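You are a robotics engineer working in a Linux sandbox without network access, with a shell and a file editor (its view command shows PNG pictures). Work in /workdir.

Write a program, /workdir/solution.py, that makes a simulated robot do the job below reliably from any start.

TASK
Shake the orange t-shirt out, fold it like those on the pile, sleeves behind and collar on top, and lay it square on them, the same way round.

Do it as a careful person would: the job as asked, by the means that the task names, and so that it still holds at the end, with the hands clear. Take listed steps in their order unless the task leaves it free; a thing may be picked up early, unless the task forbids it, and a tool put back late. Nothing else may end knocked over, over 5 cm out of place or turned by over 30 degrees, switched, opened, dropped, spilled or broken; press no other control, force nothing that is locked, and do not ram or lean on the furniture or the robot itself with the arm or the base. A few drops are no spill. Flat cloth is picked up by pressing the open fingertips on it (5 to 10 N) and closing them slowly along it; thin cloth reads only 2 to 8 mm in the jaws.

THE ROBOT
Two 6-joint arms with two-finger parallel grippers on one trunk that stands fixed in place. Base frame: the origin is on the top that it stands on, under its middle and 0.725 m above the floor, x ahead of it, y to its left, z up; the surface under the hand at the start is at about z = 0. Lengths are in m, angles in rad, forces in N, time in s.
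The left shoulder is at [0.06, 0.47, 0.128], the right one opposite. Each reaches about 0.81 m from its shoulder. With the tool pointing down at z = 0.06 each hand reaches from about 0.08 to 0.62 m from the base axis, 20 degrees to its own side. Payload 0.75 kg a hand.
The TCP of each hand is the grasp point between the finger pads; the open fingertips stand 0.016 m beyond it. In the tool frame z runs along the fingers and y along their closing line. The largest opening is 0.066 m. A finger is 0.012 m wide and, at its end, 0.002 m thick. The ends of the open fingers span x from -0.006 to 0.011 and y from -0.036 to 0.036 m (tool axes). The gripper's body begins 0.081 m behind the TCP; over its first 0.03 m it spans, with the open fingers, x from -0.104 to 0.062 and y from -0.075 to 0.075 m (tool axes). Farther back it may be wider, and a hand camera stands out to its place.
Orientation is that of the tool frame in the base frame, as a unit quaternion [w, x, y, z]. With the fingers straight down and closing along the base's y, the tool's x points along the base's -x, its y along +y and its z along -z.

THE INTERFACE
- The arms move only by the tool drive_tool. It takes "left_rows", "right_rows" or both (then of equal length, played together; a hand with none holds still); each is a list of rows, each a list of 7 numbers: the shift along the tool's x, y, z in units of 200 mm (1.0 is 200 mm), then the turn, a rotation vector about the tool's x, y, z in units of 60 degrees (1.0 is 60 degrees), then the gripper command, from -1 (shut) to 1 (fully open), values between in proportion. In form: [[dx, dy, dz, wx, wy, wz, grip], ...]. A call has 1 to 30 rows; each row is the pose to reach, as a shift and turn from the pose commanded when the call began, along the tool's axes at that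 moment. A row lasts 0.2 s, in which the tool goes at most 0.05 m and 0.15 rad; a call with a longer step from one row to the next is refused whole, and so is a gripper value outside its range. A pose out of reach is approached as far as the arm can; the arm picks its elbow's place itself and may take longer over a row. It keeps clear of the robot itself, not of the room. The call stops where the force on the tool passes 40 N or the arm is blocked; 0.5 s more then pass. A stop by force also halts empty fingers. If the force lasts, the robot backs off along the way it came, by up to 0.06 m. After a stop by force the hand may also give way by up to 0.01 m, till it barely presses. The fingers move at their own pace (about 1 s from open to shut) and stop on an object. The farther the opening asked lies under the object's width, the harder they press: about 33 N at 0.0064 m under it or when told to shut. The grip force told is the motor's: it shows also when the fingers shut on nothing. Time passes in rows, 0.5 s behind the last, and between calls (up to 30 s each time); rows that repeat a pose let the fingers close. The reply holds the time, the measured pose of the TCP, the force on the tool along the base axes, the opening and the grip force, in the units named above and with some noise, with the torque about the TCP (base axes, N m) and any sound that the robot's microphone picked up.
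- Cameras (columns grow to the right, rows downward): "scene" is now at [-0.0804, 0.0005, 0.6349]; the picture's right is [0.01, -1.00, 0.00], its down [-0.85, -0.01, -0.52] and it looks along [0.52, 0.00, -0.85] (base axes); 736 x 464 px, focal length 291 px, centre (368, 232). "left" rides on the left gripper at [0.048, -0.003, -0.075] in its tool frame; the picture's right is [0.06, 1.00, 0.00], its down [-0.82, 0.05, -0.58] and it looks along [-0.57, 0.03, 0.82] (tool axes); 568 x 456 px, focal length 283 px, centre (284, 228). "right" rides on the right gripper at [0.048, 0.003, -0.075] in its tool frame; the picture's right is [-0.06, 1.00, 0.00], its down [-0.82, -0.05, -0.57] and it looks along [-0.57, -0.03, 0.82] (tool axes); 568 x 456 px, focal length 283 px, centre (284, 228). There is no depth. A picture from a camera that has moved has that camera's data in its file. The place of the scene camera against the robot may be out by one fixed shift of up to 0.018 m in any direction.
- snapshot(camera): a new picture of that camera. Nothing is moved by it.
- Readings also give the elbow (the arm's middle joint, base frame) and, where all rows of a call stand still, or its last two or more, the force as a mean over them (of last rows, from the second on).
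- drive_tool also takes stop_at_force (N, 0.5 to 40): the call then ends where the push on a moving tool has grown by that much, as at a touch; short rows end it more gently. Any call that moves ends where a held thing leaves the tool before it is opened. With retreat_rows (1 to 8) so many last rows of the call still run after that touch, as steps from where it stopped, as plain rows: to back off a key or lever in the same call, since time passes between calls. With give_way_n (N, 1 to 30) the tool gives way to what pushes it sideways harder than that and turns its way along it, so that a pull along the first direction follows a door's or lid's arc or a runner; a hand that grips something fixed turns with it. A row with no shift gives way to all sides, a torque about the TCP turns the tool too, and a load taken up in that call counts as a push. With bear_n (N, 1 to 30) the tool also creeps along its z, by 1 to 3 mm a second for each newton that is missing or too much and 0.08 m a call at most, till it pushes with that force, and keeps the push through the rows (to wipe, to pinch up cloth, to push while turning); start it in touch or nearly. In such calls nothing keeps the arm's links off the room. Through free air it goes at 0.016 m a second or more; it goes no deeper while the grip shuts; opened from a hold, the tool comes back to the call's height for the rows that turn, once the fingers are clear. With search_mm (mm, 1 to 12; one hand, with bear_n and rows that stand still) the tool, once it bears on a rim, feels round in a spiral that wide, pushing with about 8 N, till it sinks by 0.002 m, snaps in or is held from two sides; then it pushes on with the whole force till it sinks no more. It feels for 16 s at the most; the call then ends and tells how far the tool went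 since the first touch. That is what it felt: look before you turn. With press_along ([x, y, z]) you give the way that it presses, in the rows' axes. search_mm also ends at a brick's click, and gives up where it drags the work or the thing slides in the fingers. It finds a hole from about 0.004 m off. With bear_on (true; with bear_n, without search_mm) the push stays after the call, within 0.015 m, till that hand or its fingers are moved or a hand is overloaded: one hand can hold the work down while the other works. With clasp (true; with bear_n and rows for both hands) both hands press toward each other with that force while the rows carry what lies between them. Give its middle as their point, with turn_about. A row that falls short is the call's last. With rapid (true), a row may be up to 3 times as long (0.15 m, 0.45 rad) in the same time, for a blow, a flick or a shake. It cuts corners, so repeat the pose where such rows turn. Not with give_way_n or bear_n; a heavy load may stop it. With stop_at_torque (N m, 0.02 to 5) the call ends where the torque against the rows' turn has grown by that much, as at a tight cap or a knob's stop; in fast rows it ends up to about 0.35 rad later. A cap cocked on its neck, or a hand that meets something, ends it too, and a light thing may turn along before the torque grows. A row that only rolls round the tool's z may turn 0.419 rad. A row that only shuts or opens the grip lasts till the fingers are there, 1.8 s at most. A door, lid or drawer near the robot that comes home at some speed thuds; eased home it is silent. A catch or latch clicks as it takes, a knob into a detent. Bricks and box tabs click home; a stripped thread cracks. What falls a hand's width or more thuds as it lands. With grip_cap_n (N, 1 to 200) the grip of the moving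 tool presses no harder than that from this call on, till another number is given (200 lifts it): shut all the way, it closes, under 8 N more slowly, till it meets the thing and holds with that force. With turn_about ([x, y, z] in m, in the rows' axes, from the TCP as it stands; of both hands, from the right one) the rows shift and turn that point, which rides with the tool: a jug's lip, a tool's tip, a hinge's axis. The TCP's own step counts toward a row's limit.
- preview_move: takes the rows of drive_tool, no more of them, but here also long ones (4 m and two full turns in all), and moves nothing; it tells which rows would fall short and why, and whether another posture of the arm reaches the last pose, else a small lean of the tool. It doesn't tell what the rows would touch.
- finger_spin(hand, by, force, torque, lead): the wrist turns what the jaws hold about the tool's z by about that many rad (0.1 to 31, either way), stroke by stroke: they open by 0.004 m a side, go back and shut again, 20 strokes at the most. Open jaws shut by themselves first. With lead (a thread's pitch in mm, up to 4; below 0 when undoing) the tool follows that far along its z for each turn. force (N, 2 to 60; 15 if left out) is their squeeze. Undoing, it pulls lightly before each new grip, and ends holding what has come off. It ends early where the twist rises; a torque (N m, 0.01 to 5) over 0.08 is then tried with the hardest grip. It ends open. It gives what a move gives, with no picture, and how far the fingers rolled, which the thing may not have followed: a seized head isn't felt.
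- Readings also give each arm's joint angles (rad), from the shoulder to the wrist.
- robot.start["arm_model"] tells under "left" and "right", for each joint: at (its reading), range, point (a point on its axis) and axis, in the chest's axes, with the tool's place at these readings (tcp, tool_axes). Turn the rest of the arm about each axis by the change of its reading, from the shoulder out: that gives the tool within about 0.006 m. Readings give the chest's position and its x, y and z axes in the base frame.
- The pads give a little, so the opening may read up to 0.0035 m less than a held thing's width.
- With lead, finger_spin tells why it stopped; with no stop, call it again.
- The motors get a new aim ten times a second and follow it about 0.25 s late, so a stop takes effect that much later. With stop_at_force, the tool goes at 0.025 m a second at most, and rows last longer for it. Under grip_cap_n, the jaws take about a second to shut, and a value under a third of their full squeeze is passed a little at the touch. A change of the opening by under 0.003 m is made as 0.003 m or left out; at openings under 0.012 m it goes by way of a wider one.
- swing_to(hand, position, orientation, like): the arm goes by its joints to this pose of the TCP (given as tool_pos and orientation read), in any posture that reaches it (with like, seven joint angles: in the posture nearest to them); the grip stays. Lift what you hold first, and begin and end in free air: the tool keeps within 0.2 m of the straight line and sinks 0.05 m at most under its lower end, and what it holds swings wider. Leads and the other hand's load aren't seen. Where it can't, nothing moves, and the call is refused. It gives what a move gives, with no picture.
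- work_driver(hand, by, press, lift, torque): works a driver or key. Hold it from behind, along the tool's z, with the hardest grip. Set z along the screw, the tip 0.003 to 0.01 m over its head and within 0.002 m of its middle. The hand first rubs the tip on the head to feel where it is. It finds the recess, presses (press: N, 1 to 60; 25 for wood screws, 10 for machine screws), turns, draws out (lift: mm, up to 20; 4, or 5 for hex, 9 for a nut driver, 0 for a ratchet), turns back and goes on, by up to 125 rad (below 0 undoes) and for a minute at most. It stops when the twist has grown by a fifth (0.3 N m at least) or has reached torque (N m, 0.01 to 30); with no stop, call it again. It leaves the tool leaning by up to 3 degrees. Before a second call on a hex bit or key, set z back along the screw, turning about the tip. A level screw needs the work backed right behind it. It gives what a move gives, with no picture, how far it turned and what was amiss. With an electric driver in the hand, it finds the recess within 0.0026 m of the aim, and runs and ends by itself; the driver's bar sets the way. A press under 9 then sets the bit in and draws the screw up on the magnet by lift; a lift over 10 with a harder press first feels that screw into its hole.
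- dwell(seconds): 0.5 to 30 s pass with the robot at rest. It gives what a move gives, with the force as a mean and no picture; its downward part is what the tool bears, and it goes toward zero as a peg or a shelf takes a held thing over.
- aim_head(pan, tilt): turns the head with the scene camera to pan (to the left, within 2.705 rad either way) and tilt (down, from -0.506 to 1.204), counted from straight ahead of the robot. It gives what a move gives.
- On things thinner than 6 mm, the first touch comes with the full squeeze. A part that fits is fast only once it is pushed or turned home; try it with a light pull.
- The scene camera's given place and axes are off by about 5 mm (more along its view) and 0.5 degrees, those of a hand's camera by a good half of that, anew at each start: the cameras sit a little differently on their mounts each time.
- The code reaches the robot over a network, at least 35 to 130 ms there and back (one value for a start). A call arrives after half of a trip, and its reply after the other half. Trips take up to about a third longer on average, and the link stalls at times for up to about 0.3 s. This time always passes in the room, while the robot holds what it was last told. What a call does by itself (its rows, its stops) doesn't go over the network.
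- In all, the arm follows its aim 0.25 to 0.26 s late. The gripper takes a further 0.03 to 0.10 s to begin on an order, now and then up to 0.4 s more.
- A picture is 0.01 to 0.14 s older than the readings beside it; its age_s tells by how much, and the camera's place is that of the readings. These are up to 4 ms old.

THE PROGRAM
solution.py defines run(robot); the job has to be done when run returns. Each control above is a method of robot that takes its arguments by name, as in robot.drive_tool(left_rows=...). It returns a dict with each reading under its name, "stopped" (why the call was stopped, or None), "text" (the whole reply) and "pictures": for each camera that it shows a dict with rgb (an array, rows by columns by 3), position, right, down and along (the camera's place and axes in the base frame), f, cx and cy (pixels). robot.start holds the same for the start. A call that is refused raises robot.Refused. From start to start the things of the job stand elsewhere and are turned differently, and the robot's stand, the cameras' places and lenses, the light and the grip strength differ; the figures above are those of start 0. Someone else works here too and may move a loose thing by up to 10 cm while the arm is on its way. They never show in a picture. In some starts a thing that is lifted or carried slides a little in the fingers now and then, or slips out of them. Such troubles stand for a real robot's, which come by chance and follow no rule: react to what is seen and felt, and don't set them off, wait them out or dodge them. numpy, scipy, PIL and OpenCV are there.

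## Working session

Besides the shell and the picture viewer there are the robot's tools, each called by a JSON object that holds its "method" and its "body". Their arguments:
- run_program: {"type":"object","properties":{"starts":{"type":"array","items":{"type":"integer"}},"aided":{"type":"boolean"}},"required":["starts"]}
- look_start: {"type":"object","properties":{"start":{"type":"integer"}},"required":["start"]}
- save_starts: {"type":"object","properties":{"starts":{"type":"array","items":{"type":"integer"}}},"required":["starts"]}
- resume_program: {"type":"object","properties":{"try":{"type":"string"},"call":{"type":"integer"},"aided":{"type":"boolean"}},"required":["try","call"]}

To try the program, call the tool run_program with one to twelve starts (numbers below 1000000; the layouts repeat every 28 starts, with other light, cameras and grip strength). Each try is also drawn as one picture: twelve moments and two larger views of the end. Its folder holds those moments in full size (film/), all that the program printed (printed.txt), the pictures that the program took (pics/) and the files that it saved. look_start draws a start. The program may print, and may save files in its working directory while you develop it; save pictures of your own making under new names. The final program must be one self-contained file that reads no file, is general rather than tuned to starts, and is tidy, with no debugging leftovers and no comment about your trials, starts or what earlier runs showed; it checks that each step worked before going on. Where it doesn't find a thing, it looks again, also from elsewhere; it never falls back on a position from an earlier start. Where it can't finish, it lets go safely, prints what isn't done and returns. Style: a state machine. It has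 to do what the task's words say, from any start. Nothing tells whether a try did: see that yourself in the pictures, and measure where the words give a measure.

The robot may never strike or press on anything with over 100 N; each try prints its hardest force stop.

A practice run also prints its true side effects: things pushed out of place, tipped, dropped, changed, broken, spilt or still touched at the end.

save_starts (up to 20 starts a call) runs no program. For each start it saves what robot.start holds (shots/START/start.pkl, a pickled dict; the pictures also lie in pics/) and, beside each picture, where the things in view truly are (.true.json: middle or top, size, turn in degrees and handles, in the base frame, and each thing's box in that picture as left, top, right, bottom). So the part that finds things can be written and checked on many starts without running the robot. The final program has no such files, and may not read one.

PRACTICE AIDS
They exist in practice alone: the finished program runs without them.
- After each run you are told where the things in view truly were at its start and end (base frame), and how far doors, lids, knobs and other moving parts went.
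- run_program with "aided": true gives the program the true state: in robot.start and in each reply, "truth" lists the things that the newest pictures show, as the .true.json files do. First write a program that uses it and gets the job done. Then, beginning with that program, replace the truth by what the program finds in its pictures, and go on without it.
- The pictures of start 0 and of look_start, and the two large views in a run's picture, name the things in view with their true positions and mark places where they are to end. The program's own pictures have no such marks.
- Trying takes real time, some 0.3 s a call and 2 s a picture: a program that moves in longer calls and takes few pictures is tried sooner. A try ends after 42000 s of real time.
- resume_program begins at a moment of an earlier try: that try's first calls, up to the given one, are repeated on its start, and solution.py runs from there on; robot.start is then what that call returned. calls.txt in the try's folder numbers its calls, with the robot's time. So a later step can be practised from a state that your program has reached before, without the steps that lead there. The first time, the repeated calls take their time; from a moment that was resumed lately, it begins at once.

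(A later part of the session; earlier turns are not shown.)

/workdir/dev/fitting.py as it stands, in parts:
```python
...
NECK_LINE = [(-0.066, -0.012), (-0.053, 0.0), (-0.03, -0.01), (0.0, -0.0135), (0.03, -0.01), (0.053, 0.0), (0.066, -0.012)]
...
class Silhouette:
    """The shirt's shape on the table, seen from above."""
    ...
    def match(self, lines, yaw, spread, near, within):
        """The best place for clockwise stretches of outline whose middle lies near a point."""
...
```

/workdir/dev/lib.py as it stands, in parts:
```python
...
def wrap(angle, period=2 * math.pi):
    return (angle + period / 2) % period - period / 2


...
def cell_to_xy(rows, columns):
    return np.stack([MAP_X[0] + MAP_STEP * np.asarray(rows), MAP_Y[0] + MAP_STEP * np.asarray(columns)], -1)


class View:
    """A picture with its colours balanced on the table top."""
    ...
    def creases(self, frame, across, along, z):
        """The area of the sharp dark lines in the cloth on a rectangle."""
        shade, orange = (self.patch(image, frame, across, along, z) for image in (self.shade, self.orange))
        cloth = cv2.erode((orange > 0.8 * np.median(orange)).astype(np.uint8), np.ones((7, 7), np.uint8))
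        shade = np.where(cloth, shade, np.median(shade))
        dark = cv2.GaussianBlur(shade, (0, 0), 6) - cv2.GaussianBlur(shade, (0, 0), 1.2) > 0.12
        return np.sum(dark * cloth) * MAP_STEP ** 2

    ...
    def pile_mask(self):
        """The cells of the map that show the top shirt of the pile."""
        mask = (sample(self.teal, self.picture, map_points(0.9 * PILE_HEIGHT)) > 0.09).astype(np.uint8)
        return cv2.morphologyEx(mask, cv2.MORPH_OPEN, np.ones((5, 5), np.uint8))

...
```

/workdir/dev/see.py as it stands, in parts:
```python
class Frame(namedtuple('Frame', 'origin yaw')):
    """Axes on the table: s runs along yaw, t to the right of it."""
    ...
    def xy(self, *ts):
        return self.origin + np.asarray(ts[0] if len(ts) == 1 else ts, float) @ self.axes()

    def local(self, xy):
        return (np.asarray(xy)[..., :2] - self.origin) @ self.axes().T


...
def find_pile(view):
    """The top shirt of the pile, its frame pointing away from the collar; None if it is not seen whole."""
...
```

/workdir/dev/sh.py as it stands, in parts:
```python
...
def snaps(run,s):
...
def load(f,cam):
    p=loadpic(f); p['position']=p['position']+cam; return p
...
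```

View /workdir/dev/o1.png

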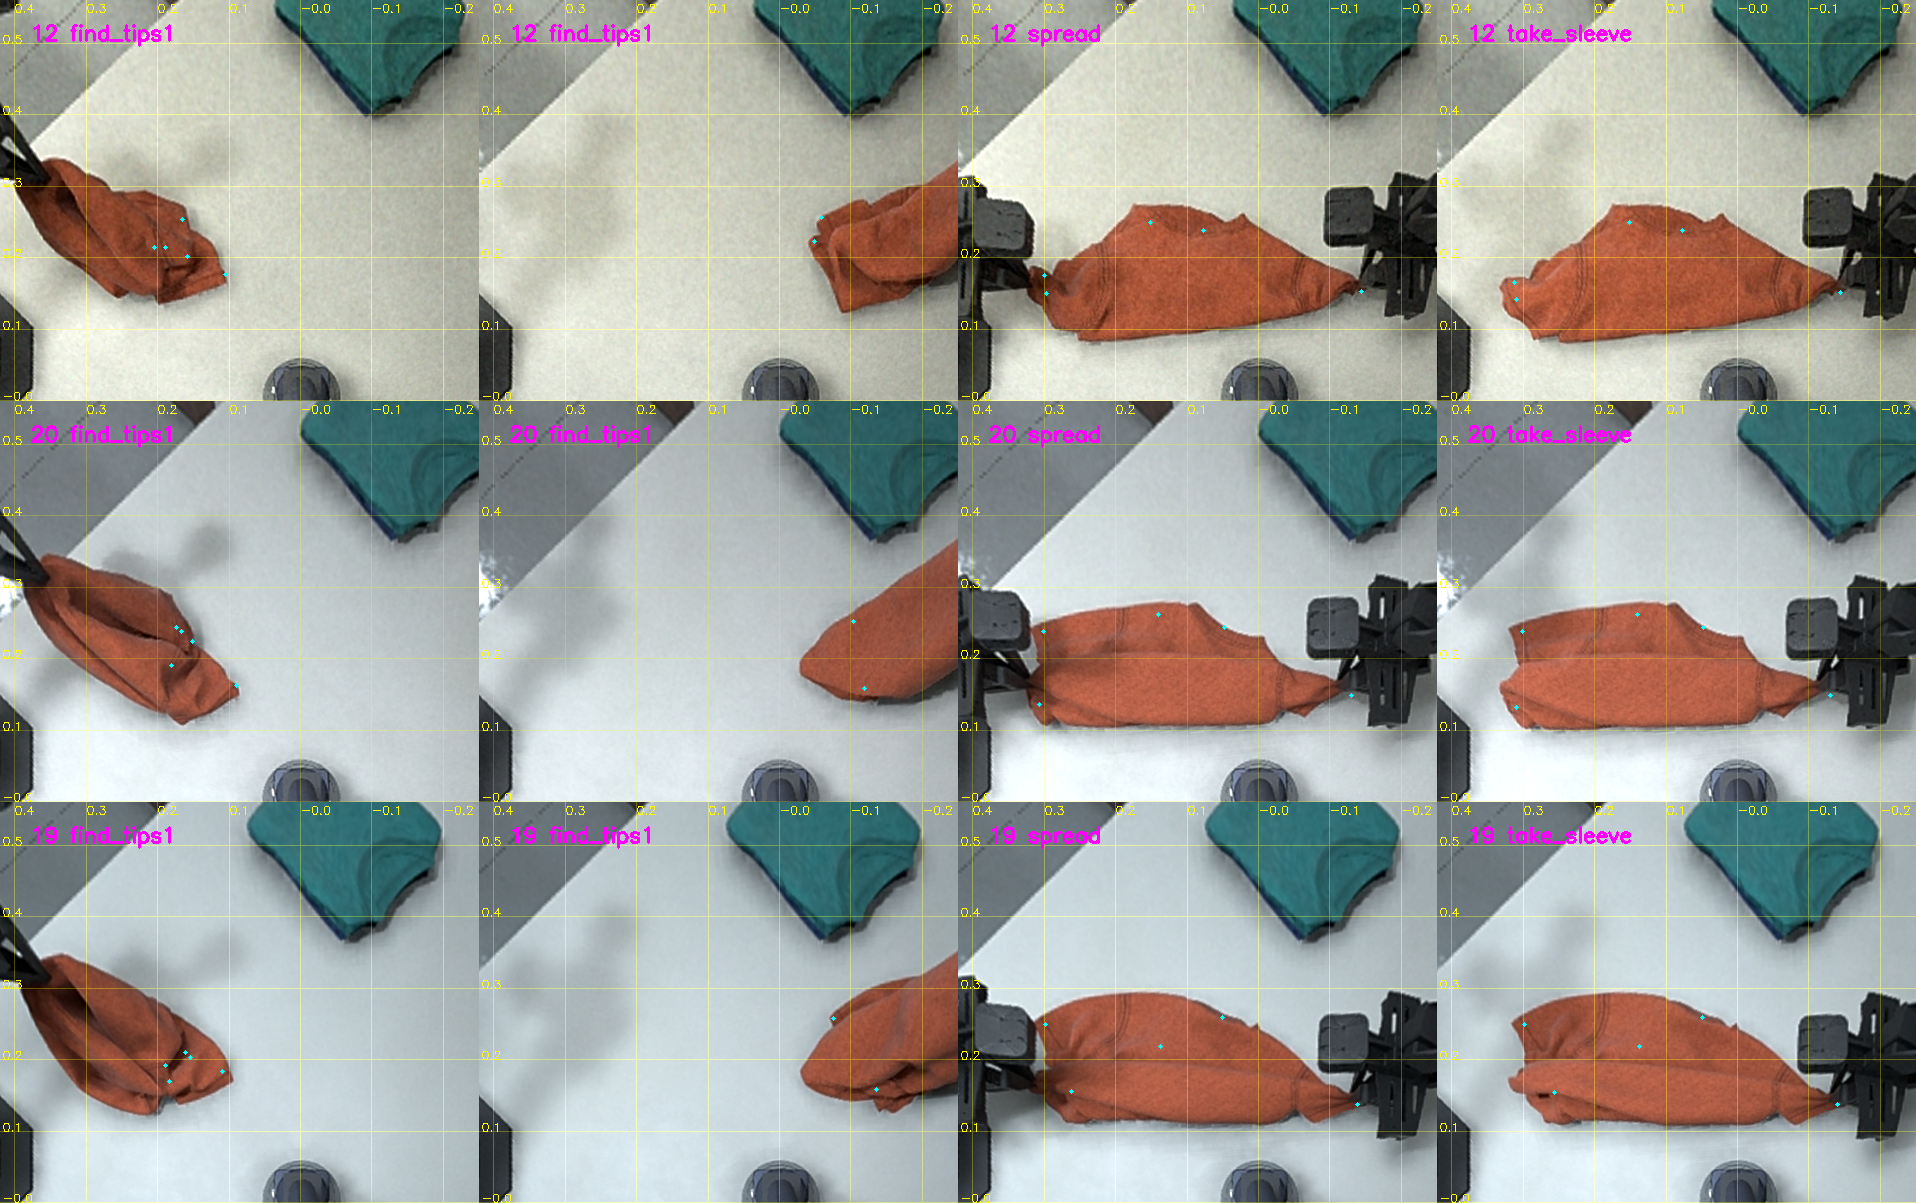

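```bash
cd /workdir/dev; for f in job lib see fitting; do cp $f.py ${f}_021.py; done; cat rel.py; python3 - <<'E'
import pickle
rec=pickle.load(open('/workdir/runs/021_start16/rec.pkl','rb'))
T=[r[3]['truth'] for r in rec if r[0]=='snapshot' and r[1]['camera']=='scene' and r[3].get('truth')]
for x in T[-1]: print(x)
for x in T[0]: print(x)
E
```

```text
"""rel.py runs: the strip's edges while held and after release"""
from fr import *
exec(open('lib.py').read()); exec(open('see.py').read()); exec(open('fitting.py').read())
R=math.radians; STRIP=Frame(np.array([0.218,-0.018]),R(62)); ims=[]
for run in sys.argv[1:]:
  for s in sorted(int(d.split('start')[1]) for d in glob.glob(f'/workdir/runs/{run}_start*')):
    L,cam=snaps(run,s); rec=pickle.load(open(f'/workdir/runs/{run}_start{s}/rec.pkl','rb')); last={}; P=[]
    for r in rec:
        last.update(r[3])
        if r[0]=='snapshot' and r[1]['camera']=='scene': P.append(dict(last))
    for i,l in enumerate(L):
        if l[0]!='check_strip': continue
        out=f'{run} {s:2d}'
        for k in (i-1,i):
            p=load(L[k][1],cam); sh=Silhouette(View(p),(0.004,0.012))
            e=np.array([[STRIP.local(sh.edge(STRIP.xy(0,ss),kk*STRIP.axes()[0]))[0] for ss in (-0.06,0.02,0.1)] for kk in(-1,1)])
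            out+=f'  L{(1e3*e[0]).round()} R{(1e3*e[1]).round()}'
            if k==i-1:
                for h in HANDS:
                    q=P[k]; T=Pose.of(q[h+'_tool_pos'],Rotation.from_quat(np.roll(q[h+'_orientation'],-1)),0).tips(); out+=f' {h[0]}{(1e3*np.append(STRIP.local(T),T[2])).round()} w{q[h+"_width"]*1e3:.1f}'
            if run==sys.argv[1] and len(ims)<16:
                im,A=rect(p,STRIP.origin,STRIP.yaw,.008,((-.13,.11),(-.26,.25)),.0011); cv2.putText(im,f'{s}',(10,22),0,.6,(255,0,255),2); ims.append(im)
        print(out)
grid(ims,8)
{'name': 'orange t-shirt', 'centre': [0.488, -0.125, 0.055], 'corners': [[0.477, 0.007, 0.055], [0.347, -0.147, 0.058], [0.51, -0.25, 0.041], [0.617, -0.104, 0.064]], 'top_z': 0.079, 'own_corners': [[0.501, -0.245, 0.045], [0.367, -0.173, 0.047], [0.501, -0.188, 0.065], [0.462, -0.154, 0.057]], 'lies_open': 0.28, 'neck': [0.418, -0.2, 0.043]}
{'name': 'folded teal t-shirt', 'centre': [0.48, -0.131, 0.031], 'size': [0.189, 0.229, 0.021], 'yaw': 136.0, 'tilt': 0, 'foot_top_z': [0.021, 0.042]}
{'name': 'orange t-shirt', 'centre': [0.149, 0.121, 0.03], 'corners': [[0.127, 0.218, 0.035], [0.053, 0.096, 0.049], [0.227, 0.018, 0.018], [0.239, 0.182, 0.002]], 'top_z': 0.078, 'own_corners': [[0.18, 0.141, 0.002], [0.219, 0.097, 0.002], [0.202, 0.135, 0.023], [0.128, 0.095, 0.001]], 'lies_open': 0.21, 'neck': [0.177, 0.055, 0.003]}
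```

```bash
cd /workdir/dev; COLS=6 python3 fr.py 021 'drape.*|inspect' pile 2,16,17,18,19,20,21,25,26 >/dev/null; cp o.png o1.png
```

```text
(no output)
```

View /workdir/dev/o1.png

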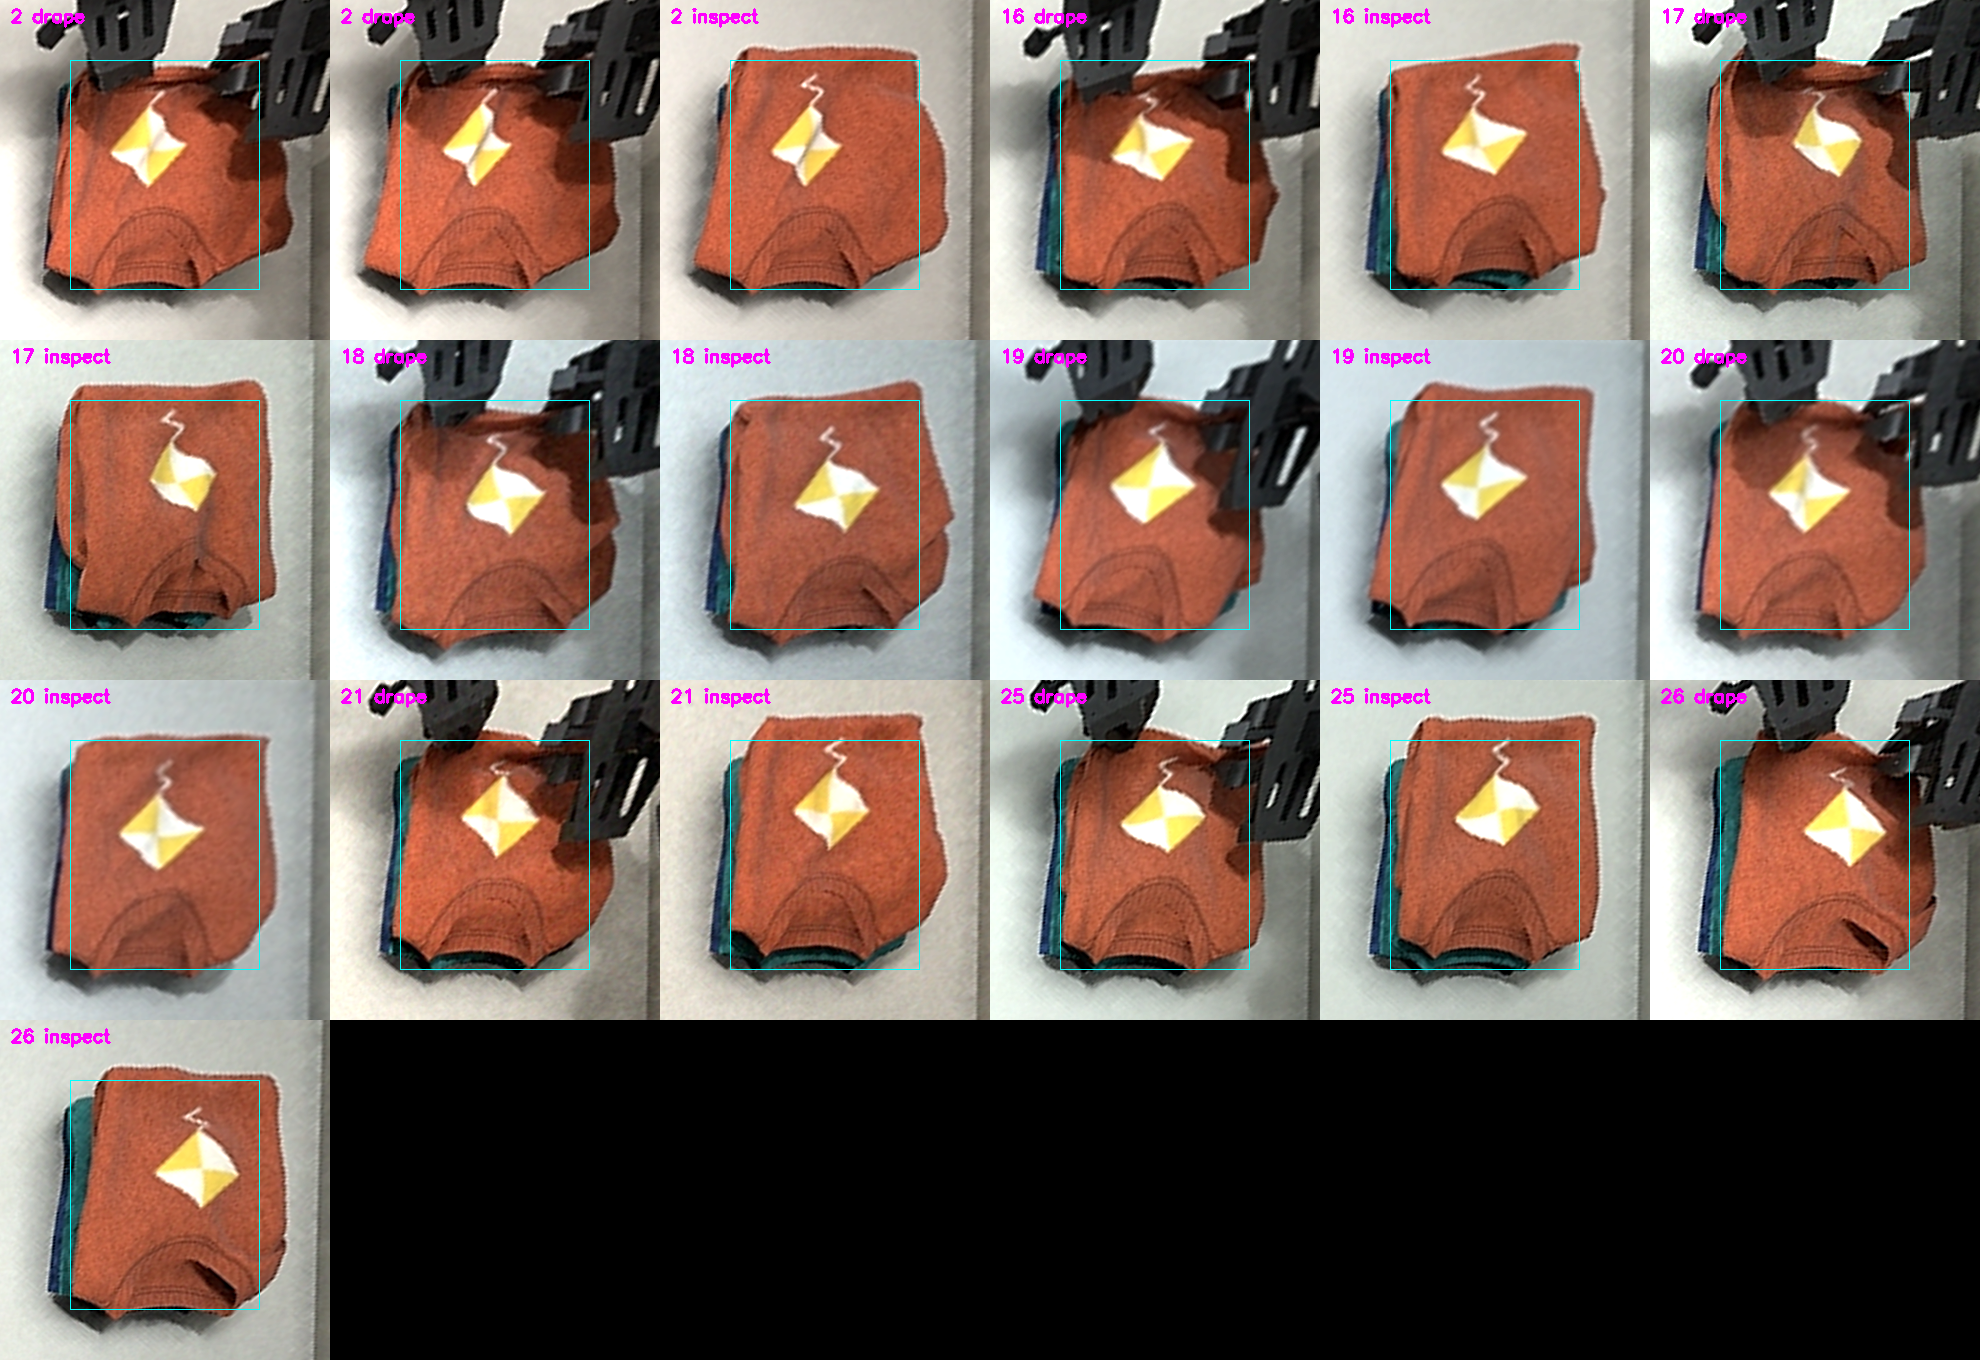

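```bash
cd /workdir/dev; cat > cal.py <<'E'
from fr import *
log=lambda *a: None
exec(open('lib.py').read()); exec(open('see.py').read()); exec(open('fitting.py').read())
R=math.radians
for run in sys.argv[1:]:
  for s in sorted(int(d.split('start')[1]) for d in glob.glob(f'/workdir/runs/{run}_start*')):
    L,cam=snaps(run,s); pile=None
    for t,f,T in L:
        if t in('survey','check_strip','take_strip'):
            pile=find_pile(View(load(f,cam))) or pile; teal=[x for x in T if 'teal' in x['name']]
            if teal: true=Frame(np.array(teal[0]['centre'][:2]),R(46))
        if re.fullmatch('drape.?|inspect',t):
            v=View(load(f,cam)); sh=Silhouette(v,(0.046,0.066)); F=pile.frame
            e=np.percentile(F.local(sh.points),[.1,99.9],axis=0); m=sh.match([NECK_LINE],F.yaw+math.pi,R(15),near=F.xy(0,-pile.length/2),within=0.05)
            o=[x for x in T if 'orange' in x['name']][0]; C=true.local(np.array(o['corners'])); N=true.local(np.array(o['neck']))
            ts=F.local(sh.points); ss=np.arange(-0.07,0.061,0.01); rows=[ts[abs(ts[:,1]-k)<.002,0] for k in ss]; l=np.array([r.min() for r in rows]); r=np.array([r.max() for r in rows])
            i=lambda x:np.round(1e3*np.array(x)).astype(int).tolist()
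            cr=v.creases(F,(-.085,.085),(-.06,.05 if t!='inspect' else .1),.062)
            print(run,f'{s:2d} {t:8s} pile',i(true.local(F.origin)),round(math.degrees(F.yaw)-46,1),'pic',i(e.T.ravel()),'true',i([C[:,0].min(),C[:,0].max(),C[:,1].min(),C[:,1].max()]),'neck',i(F.local(m.frame.xy(0,-.0135))),i(N),'q',round(m.quality,2),'yaw',round(math.degrees(wrap(m.frame.yaw-F.yaw-math.pi))),'bulge',i([np.median(l)-l.min(),r.max()-np.median(r)]),'cr',round(1e4*cr,1),'fill',round(len(ts)*4e-6/np.prod(e[1]-e[0]),2),'top',o['top_z'])
E
python3 cal.py 021 020 019 2>&1 | cut -c1-220; grep -E "t=" ../runs/021_start15/log.txt | awk '{print $2,$3}' | awk 'NR%12==0' | tr '\n' ' '
```

```text
021  2 drape    pile [-2, 4] -1.0 pic [-107, 116, -115, 107] true [-116, 86, -91, 96] neck [-9, -106] [-12, -107] q 0.79 yaw 1 bulge [6, 6] cr 11.7 fill 0.79 top 0.09
021  2 drape    pile [-2, 4] -1.0 pic [-117, 112, -116, 103] true [-121, 93, -86, 98] neck [-18, -107] [-16, -107] q 0.92 yaw 4 bulge [15, 6] cr 12.4 fill 0.79 top 0.086
021  2 inspect  pile [-2, 4] -1.0 pic [-117, 110, -115, 117] true [-120, 95, -87, 113] neck [-15, -106] [-15, -106] q 0.88 yaw 3 bulge [15, 4] cr 0.3 fill 0.85 top 0.083
021 15 drape    pile [4, 4] -2.5 pic [-82, 125, -120, 113] true [-84, 136, -98, 93] neck [49, -100] [-35, -120] q 0.58 yaw 17 bulge [6, 5] cr 3.9 fill 0.74 top 0.09
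021 15 drape    pile [4, 4] -2.5 pic [-83, 108, -116, 117] true [-90, 136, -97, 98] neck [22, -99] [-46, -115] q 0.62 yaw 15 bulge [7, 4] cr 9.2 fill 0.85 top 0.087
021 15 inspect  pile [4, 4] -2.5 pic [-83, 107, -112, 125] true [-82, 143, -97, 117] neck [27, -96] [-40, -112] q 0.67 yaw 15 bulge [4, 3] cr 6.3 fill 0.77 top 0.083
021 16 drape    pile [-2, 2] 0.0 pic [-90, 110, -109, 106] true [-94, 104, -107, 94] neck [0, -101] [-2, -100] q 1.0 yaw 3 bulge [7, 11] cr 12.1 fill 0.8 top 0.081
021 16 inspect  pile [-2, 2] 0.0 pic [-89, 107, -105, 121] true [-98, 104, -104, 115] neck [9, -91] [3, -93] q 1.0 yaw 7 bulge [6, 5] cr 0.0 fill 0.86 top 0.079
021 17 drape    pile [-1, 5] -1.0 pic [-102, 99, -113, 105] true [-93, 91, -107, 103] neck [16, -102] [9, -105] q 0.92 yaw 6 bulge [2, 9] cr 14.6 fill 0.84 top 0.083
021 17 inspect  pile [-1, 5] -1.0 pic [-100, 99, -106, 122] true [-93, 95, -95, 117] neck [25, -95] [14, -101] q 0.92 yaw 6 bulge [3, 7] cr 2.7 fill 0.9 top 0.08
021 18 drape    pile [0, 2] -3.0 pic [-98, 109, -127, 101] true [-92, 101, -102, 101] neck [12, -112] [11, -114] q 1.0 yaw 11 bulge [4, 5] cr 11.5 fill 0.83 top 0.084
021 18 inspect  pile [0, 2] -3.0 pic [-98, 112, -124, 126] true [-92, 105, -106, 121] neck [17, -108] [16, -108] q 1.0 yaw 12 bulge [5, 6] cr 1.3 fill 0.82 top 0.083
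021 19 drape    pile [-49, 52] 0.0 pic [-113, 95, -120, 108] true [-172, 49, -37, 147] neck [-25, -110] [-87, -57] q 0.79 yaw -13 bulge [18, 8] cr 11.5 fill 0.74 top 0.09
021 19 inspect  pile [-49, 52] 0.0 pic [-108, 96, -113, 121] true [-167, 50, -37, 162] neck [-27, -102] [-80, -51] q 0.83 yaw -5 bulge [14, 6] cr 0.1 fill 0.85 top 0.078
021 20 drape    pile [-1, 1] -1.0 pic [-104, 100, -116, 106] true [-116, 90, -101, 94] neck [-9, -110] [-18, -112] q 0.79 yaw -2 bulge [6, 7] cr 9.0 fill 0.84 top 0.086
021 20 inspect  pile [-1, 1] -1.0 pic [-103, 100, -115, 113] true [-115, 87, -100, 105] neck [-9, -108] [-17, -110] q 0.83 yaw 0 bulge [8, 5] cr 0.6 fill 0.9 top 0.081
021 21 drape    pile [-47, 57] -2.5 pic [-94, 105, -106, 110] true [-151, 42, -36, 146] neck [-9, -97] [-64, -45] q 1.0 yaw -1 bulge [9, 10] cr 11.2 fill 0.78 top 0.084
021 21 inspect  pile [-47, 57] -2.5 pic [-86, 107, -99, 129] true [-149, 45, -30, 170] neck [-3, -90] [-59, -39] q 1.0 yaw 2 bulge [3, 10] cr 0.1 fill 0.88 top 0.083
021 25 drape    pile [-46, 55] -3.0 pic [-88, 97, -109, 113] true [-141, 41, -45, 149] neck [-4, -99] [-57, -47] q 1.0 yaw -3 bulge [4, 5] cr 10.4 fill 0.86 top 0.089
021 25 inspect  pile [-46, 55] -3.0 pic [-85, 100, -99, 130] true [-134, 43, -37, 169] neck [7, -90] [-49, -39] q 1.0 yaw 0 bulge [3, 4] cr 1.3 fill 0.91 top 0.074
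021 26 drape    pile [5, 3] -3.0 pic [-84, 104, -121, 113] true [-94, 86, -120, 103] neck [8, -109] [4, -108] q 1.0 yaw 6 bulge [9, 4] cr 9.2 fill 0.82 top 0.09
021 26 inspect  pile [5, 3] -3.0 pic [-84, 105, -120, 116] true [-94, 93, -98, 109] neck [7, -109] [4, -108] q 1.0 yaw 5 bulge [8, 3] cr 0.3 fill 0.89 top 0.082
020  0 drape    pile [4, 0] -2.5 pic [-118, 98, -125, 107] true [-123, 87, -120, 100] neck [2, -118] [-3, -117] q 0.96 yaw -1 bulge [16, 3] cr 9.4 fill 0.84 top 0.083
020  0 drape    pile [4, 0] -2.5 pic [-95, 114, -129, 104] true [-105, 95, -119, 95] neck [25, -120] [19, -121] q 1.0 yaw 3 bulge [15, 4] cr 7.0 fill 0.81 top 0.083
020  0 inspect  pile [4, 0] -2.5 pic [-90, 116, -124, 117] true [-100, 100, -111, 105] neck [33, -113] [26, -114] q 1.0 yaw 5 bulge [10, 2] cr 0.7 fill 0.87 top 0.073
020  3 drape    pile [2, 4] -2.0 pic [-120, 104, -124, 103] true [-116, 98, -91, 102] neck [-6, -119] [1, -119] q 0.75 yaw 9 bulge [4, 4] cr 4.3 fill 0.88 top 0.083
020  3 inspect  pile [2, 4] -2.0 pic [-120, 106, -117, 116] true [-113, 103, -94, 109] neck [19, -110] [7, -110] q 0.75 yaw 1 bulge [6, 5] cr 0.4 fill 0.9 top 0.074
020  7 drape    pile [-54, 51] -1.0 pic [-123, 113, -115, 98] true [-179, 47, -39, 140] neck [-2, -103] [-56, -54] q 1.0 yaw 4 bulge [11, 8] cr 10.3 fill 0.81 top 0.082
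020  9 drape    pile [2, 1] -1.0 pic [-114, 112, -114, 103] true [-122, 93, -107, 86] neck [8, -106] [3, -105] q 1.0 yaw 1 bulge [14, 5] cr 2.4 fill 0.84 top 0.082
020 10 drape    pile [-49, 53] -2.5 pic [-121, 101, -113, 112] true [-152, 48, -62, 147] neck [21, -106] [-36, -55] q 1.0 yaw 0 bulge [16, 5] cr 8.2 fill 0.7 top 0.089
020 10 inspect  pile [-49, 53] -2.5 pic [-121, 99, -114, 121] true [-152, 46, -61, 163] neck [22, -105] [-34, -54] q 1.0 yaw 2 bulge [16, 4] cr 0.5 fill 0.85 top 0.076
020 13 drape    pile [-47, 52] -1.5 pic [-93, 115, -108, 122] true [-145, 48, -38, 151] neck [-5, -100] [-55, -49] q 1.0 yaw -3 bulge [7, 7] cr 7.5 fill 0.78 top 0.094
020 13 inspect  pile [-47, 52] -1.5 pic [-91, 118, -101, 127] true [-148, 52, -32, 168] neck [2, -93] [-51, -44] q 1.0 yaw -2 bulge [4, 8] cr 1.0 fill 0.88 top 0.084
020 14 drape    pile [3, 2] -2.0 pic [-115, 107, -128, 116] true [-106, 102, -99, 104] neck [16, -120] [9, -120] q 0.83 yaw 4 bulge [4, 4] cr 4.3 fill 0.85 top 0.083
020 22 drape    pile [3, 0] -3.0 pic [-93, 104, -112, 99] true [-97, 101, -87, 82] neck [12, -104] [7, -105] q 0.88 yaw 0 bulge [5, 6] cr 9.5 fill 0.86 top 0.087
020 22 inspect  pile [3, 0] -3.0 pic [-90, 105, -109, 111] true [-101, 102, -82, 105] neck [14, -101] [9, -101] q 0.96 yaw 0 bulge [2, 6] cr 3.0 fill 0.9 top 0.082
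020 24 drape    pile [-45, 54] -3.5 pic [-89, 105, -107, 108] true [-146, 46, -44, 144] neck [4, -99] [-52, -49] q 0.92 yaw 1 bulge [8, 9] cr 8.5 fill 0.84 top 0.09
020 24 inspect  pile [-45, 54] -3.5 pic [-79, 109, -102, 125] true [-140, 59, -32, 171] neck [9, -93] [-45, -43] q 0.79 yaw 4 bulge [4, 10] cr 2.4 fill 0.87 top 0.091
019  0 drape    pile [4, 0] -2.5 pic [-110, 112, -117, 115] true [-107, 91, -105, 95] neck [27, -109] [16, -112] q 0.79 yaw 3 bulge [11, 5] cr 7.8 fill 0.81 top 0.09
019  0 inspect  pile [4, 0] -2.5 pic [-108, 114, -113, 126] true [-103, 92, -97, 113] neck [32, -103] [21, -106] q 0.71 yaw 4 bulge [11, 3] cr 1.2 fill 0.84 top 0.091
019  2 drape    pile [-2, 3] 0.0 pic [-97, 109, -104, 109] true [-100, 96, -102, 98] neck [48, -85] [40, -91] q 1.0 yaw 13 bulge [1, 7] cr 7.8 fill 0.72 top 0.09
019  2 drape    pile [-2, 3] 0.0 pic [-102, 97, -109, 103] true [-97, 88, -94, 94] neck [28, -96] [23, -100] q 1.0 yaw 9 bulge [6, 3] cr 10.2 fill 0.74 top 0.085
019  2 inspect  pile [-2, 3] 0.0 pic [-102, 97, -109, 114] true [-99, 93, -94, 108] neck [26, -97] [24, -99] q 1.0 yaw 7 bulge [5, 1] cr 1.3 fill 0.89 top 0.085
019  3 drape    pile [0, 4] -1.0 pic [-101, 101, -110, 108] true [-106, 94, -94, 101] neck [20, -99] [15, -99] q 1.0 yaw 5 bulge [8, 3] cr 5.8 fill 0.87 top 0.082
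019  3 inspect  pile [0, 4] -1.0 pic [-95, 101, -103, 119] true [-107, 98, -89, 118] neck [24, -90] [20, -91] q 1.0 yaw 6 bulge [3, 3] cr 0.4 fill 0.92 top 0.079
019  5 drape    pile [-48, 49] -3.0 pic [-105, 102, -104, 102] true [-167, 50, -54, 147] neck [12, -95] [-45, -46] q 1.0 yaw -3 bulge [10, 3] cr 5.1 fill 0.71 top 0.081
019  5 inspect  pile [-48, 49] -3.0 pic [-94, 109, -91, 118] true [-159, 52, -40, 163] neck [21, -80] [-35, -31] q 0.96 yaw 2 bulge [9, 3] cr 1.9 fill 0.78 top 0.083
019  6 drape    pile [0, 4] -1.0 pic [-93, 103, -110, 105] true [-94, 93, -94, 90] neck [10, -102] [3, -103] q 0.92 yaw 2 bulge [6, 6] cr 2.6 fill 0.84 top 0.085
019  6 inspect  pile [0, 4] -1.0 pic [-89, 105, -105, 120] true [-91, 107, -91, 117] neck [17, -94] [7, -98] q 1.0 yaw 5 bulge [5, 8] cr 0.9 fill 0.87 top 0.073
019  8 drape    pile [3, -1] -2.5 pic [-82, 112, -113, 107] true [-95, 102, -104, 93] neck [33, -107] [26, -109] q 0.71 yaw 3 bulge [9, 4] cr 4.7 fill 0.86 top 0.09
019  8 inspect  pile [3, -1] -2.5 pic [-79, 112, -110, 120] true [-93, 106, -100, 110] neck [36, -102] [30, -103] q 0.75 yaw 5 bulge [6, 3] cr 0.5 fill 0.91 top 0.083
019  9 drape    pile [3, 1] -1.0 pic [-91, 120, -105, 103] true [-86, 109, -100, 93] neck [23, -92] [14, -94] q 1.0 yaw 5 bulge [6, 7] cr 2.4 fill 0.82 top 0.082
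019  9 drape    pile [3, 1] -1.0 pic [-114, 97, -110, 101] true [-109, 90, -94, 87] neck [1, -100] [-5, -98] q 1.0 yaw 3 bulge [12, 6] cr 8.5 fill 0.84 top 0.087
019  9 inspect  pile [3, 1] -1.0 pic [-114, 93, -108, 112] true [-109, 90, -94, 108] neck [1, -95] [-4, -94] q 1.0 yaw 4 bulge [12, 3] cr 1.8 fill 0.88 top 0.076
t=31.7 (951s) t=68.0 (2329s) t=97.5 (3321s) t=123.8 (4059s) t=156.6 (5017s) t=184.3 (5637s) t=218.1 (7018s) t=247.8 (8038s) t=277.6 (9092s) 
```

```bash
cd /workdir/dev; cat > t13.py <<'E'
from fr import *
log=lambda *a: None
exec(open('lib.py').read()); exec(open('see.py').read()); exec(open('fitting.py').read())
R=math.radians; out=[]
for run in ('020','021'):
  for s in sorted(int(d.split('start')[1]) for d in glob.glob(f'/workdir/runs/{run}_start*')):
    L,cam=snaps(run,s)
    for t,f,T in L:
        if t not in('survey','check_strip','take_strip'): continue
        v=View(load(f,cam)); p=find_pile(v)
        if not p: print(run,s,t,'none'); continue
        c=max(cv2.findContours(v.pile_mask(), cv2.RETR_EXTERNAL, cv2.CHAIN_APPROX_NONE)[0],key=cv2.contourArea); tt,ss=p.frame.local(cell_to_xy(c[:,0,1],c[:,0,0])).T
        b=[-math.degrees(np.polyfit(ss[m],tt[m],1)[0]) for m in((abs(ss-.01)<.07)&(tt<0),(abs(ss-.01)<.07)&(tt>0))]
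        m=(abs(tt)<.07)&(ss>0); e=math.degrees(np.polyfit(tt[m],ss[m],1)[0]); y=math.degrees(p.frame.yaw)-46
        out.append((y,y+b[0],y+b[1],y+e,p.frame.origin[1]>-.1))
out=np.array(out)
for k in (0,1): print(out[out[:,4]==k].mean(0).round(2),out[out[:,4]==k].std(0).round(2),(out[:,4]==k).sum())
E
python3 t13.py
```

```text
[-1.61 -4.5   3.75  0.8   0.  ] [0.98 0.41 0.45 0.33 0.  ] 32
[-1.86 -4.6   3.75  0.7   1.  ] [1.23 0.33 0.29 0.37 0.  ] 18
```

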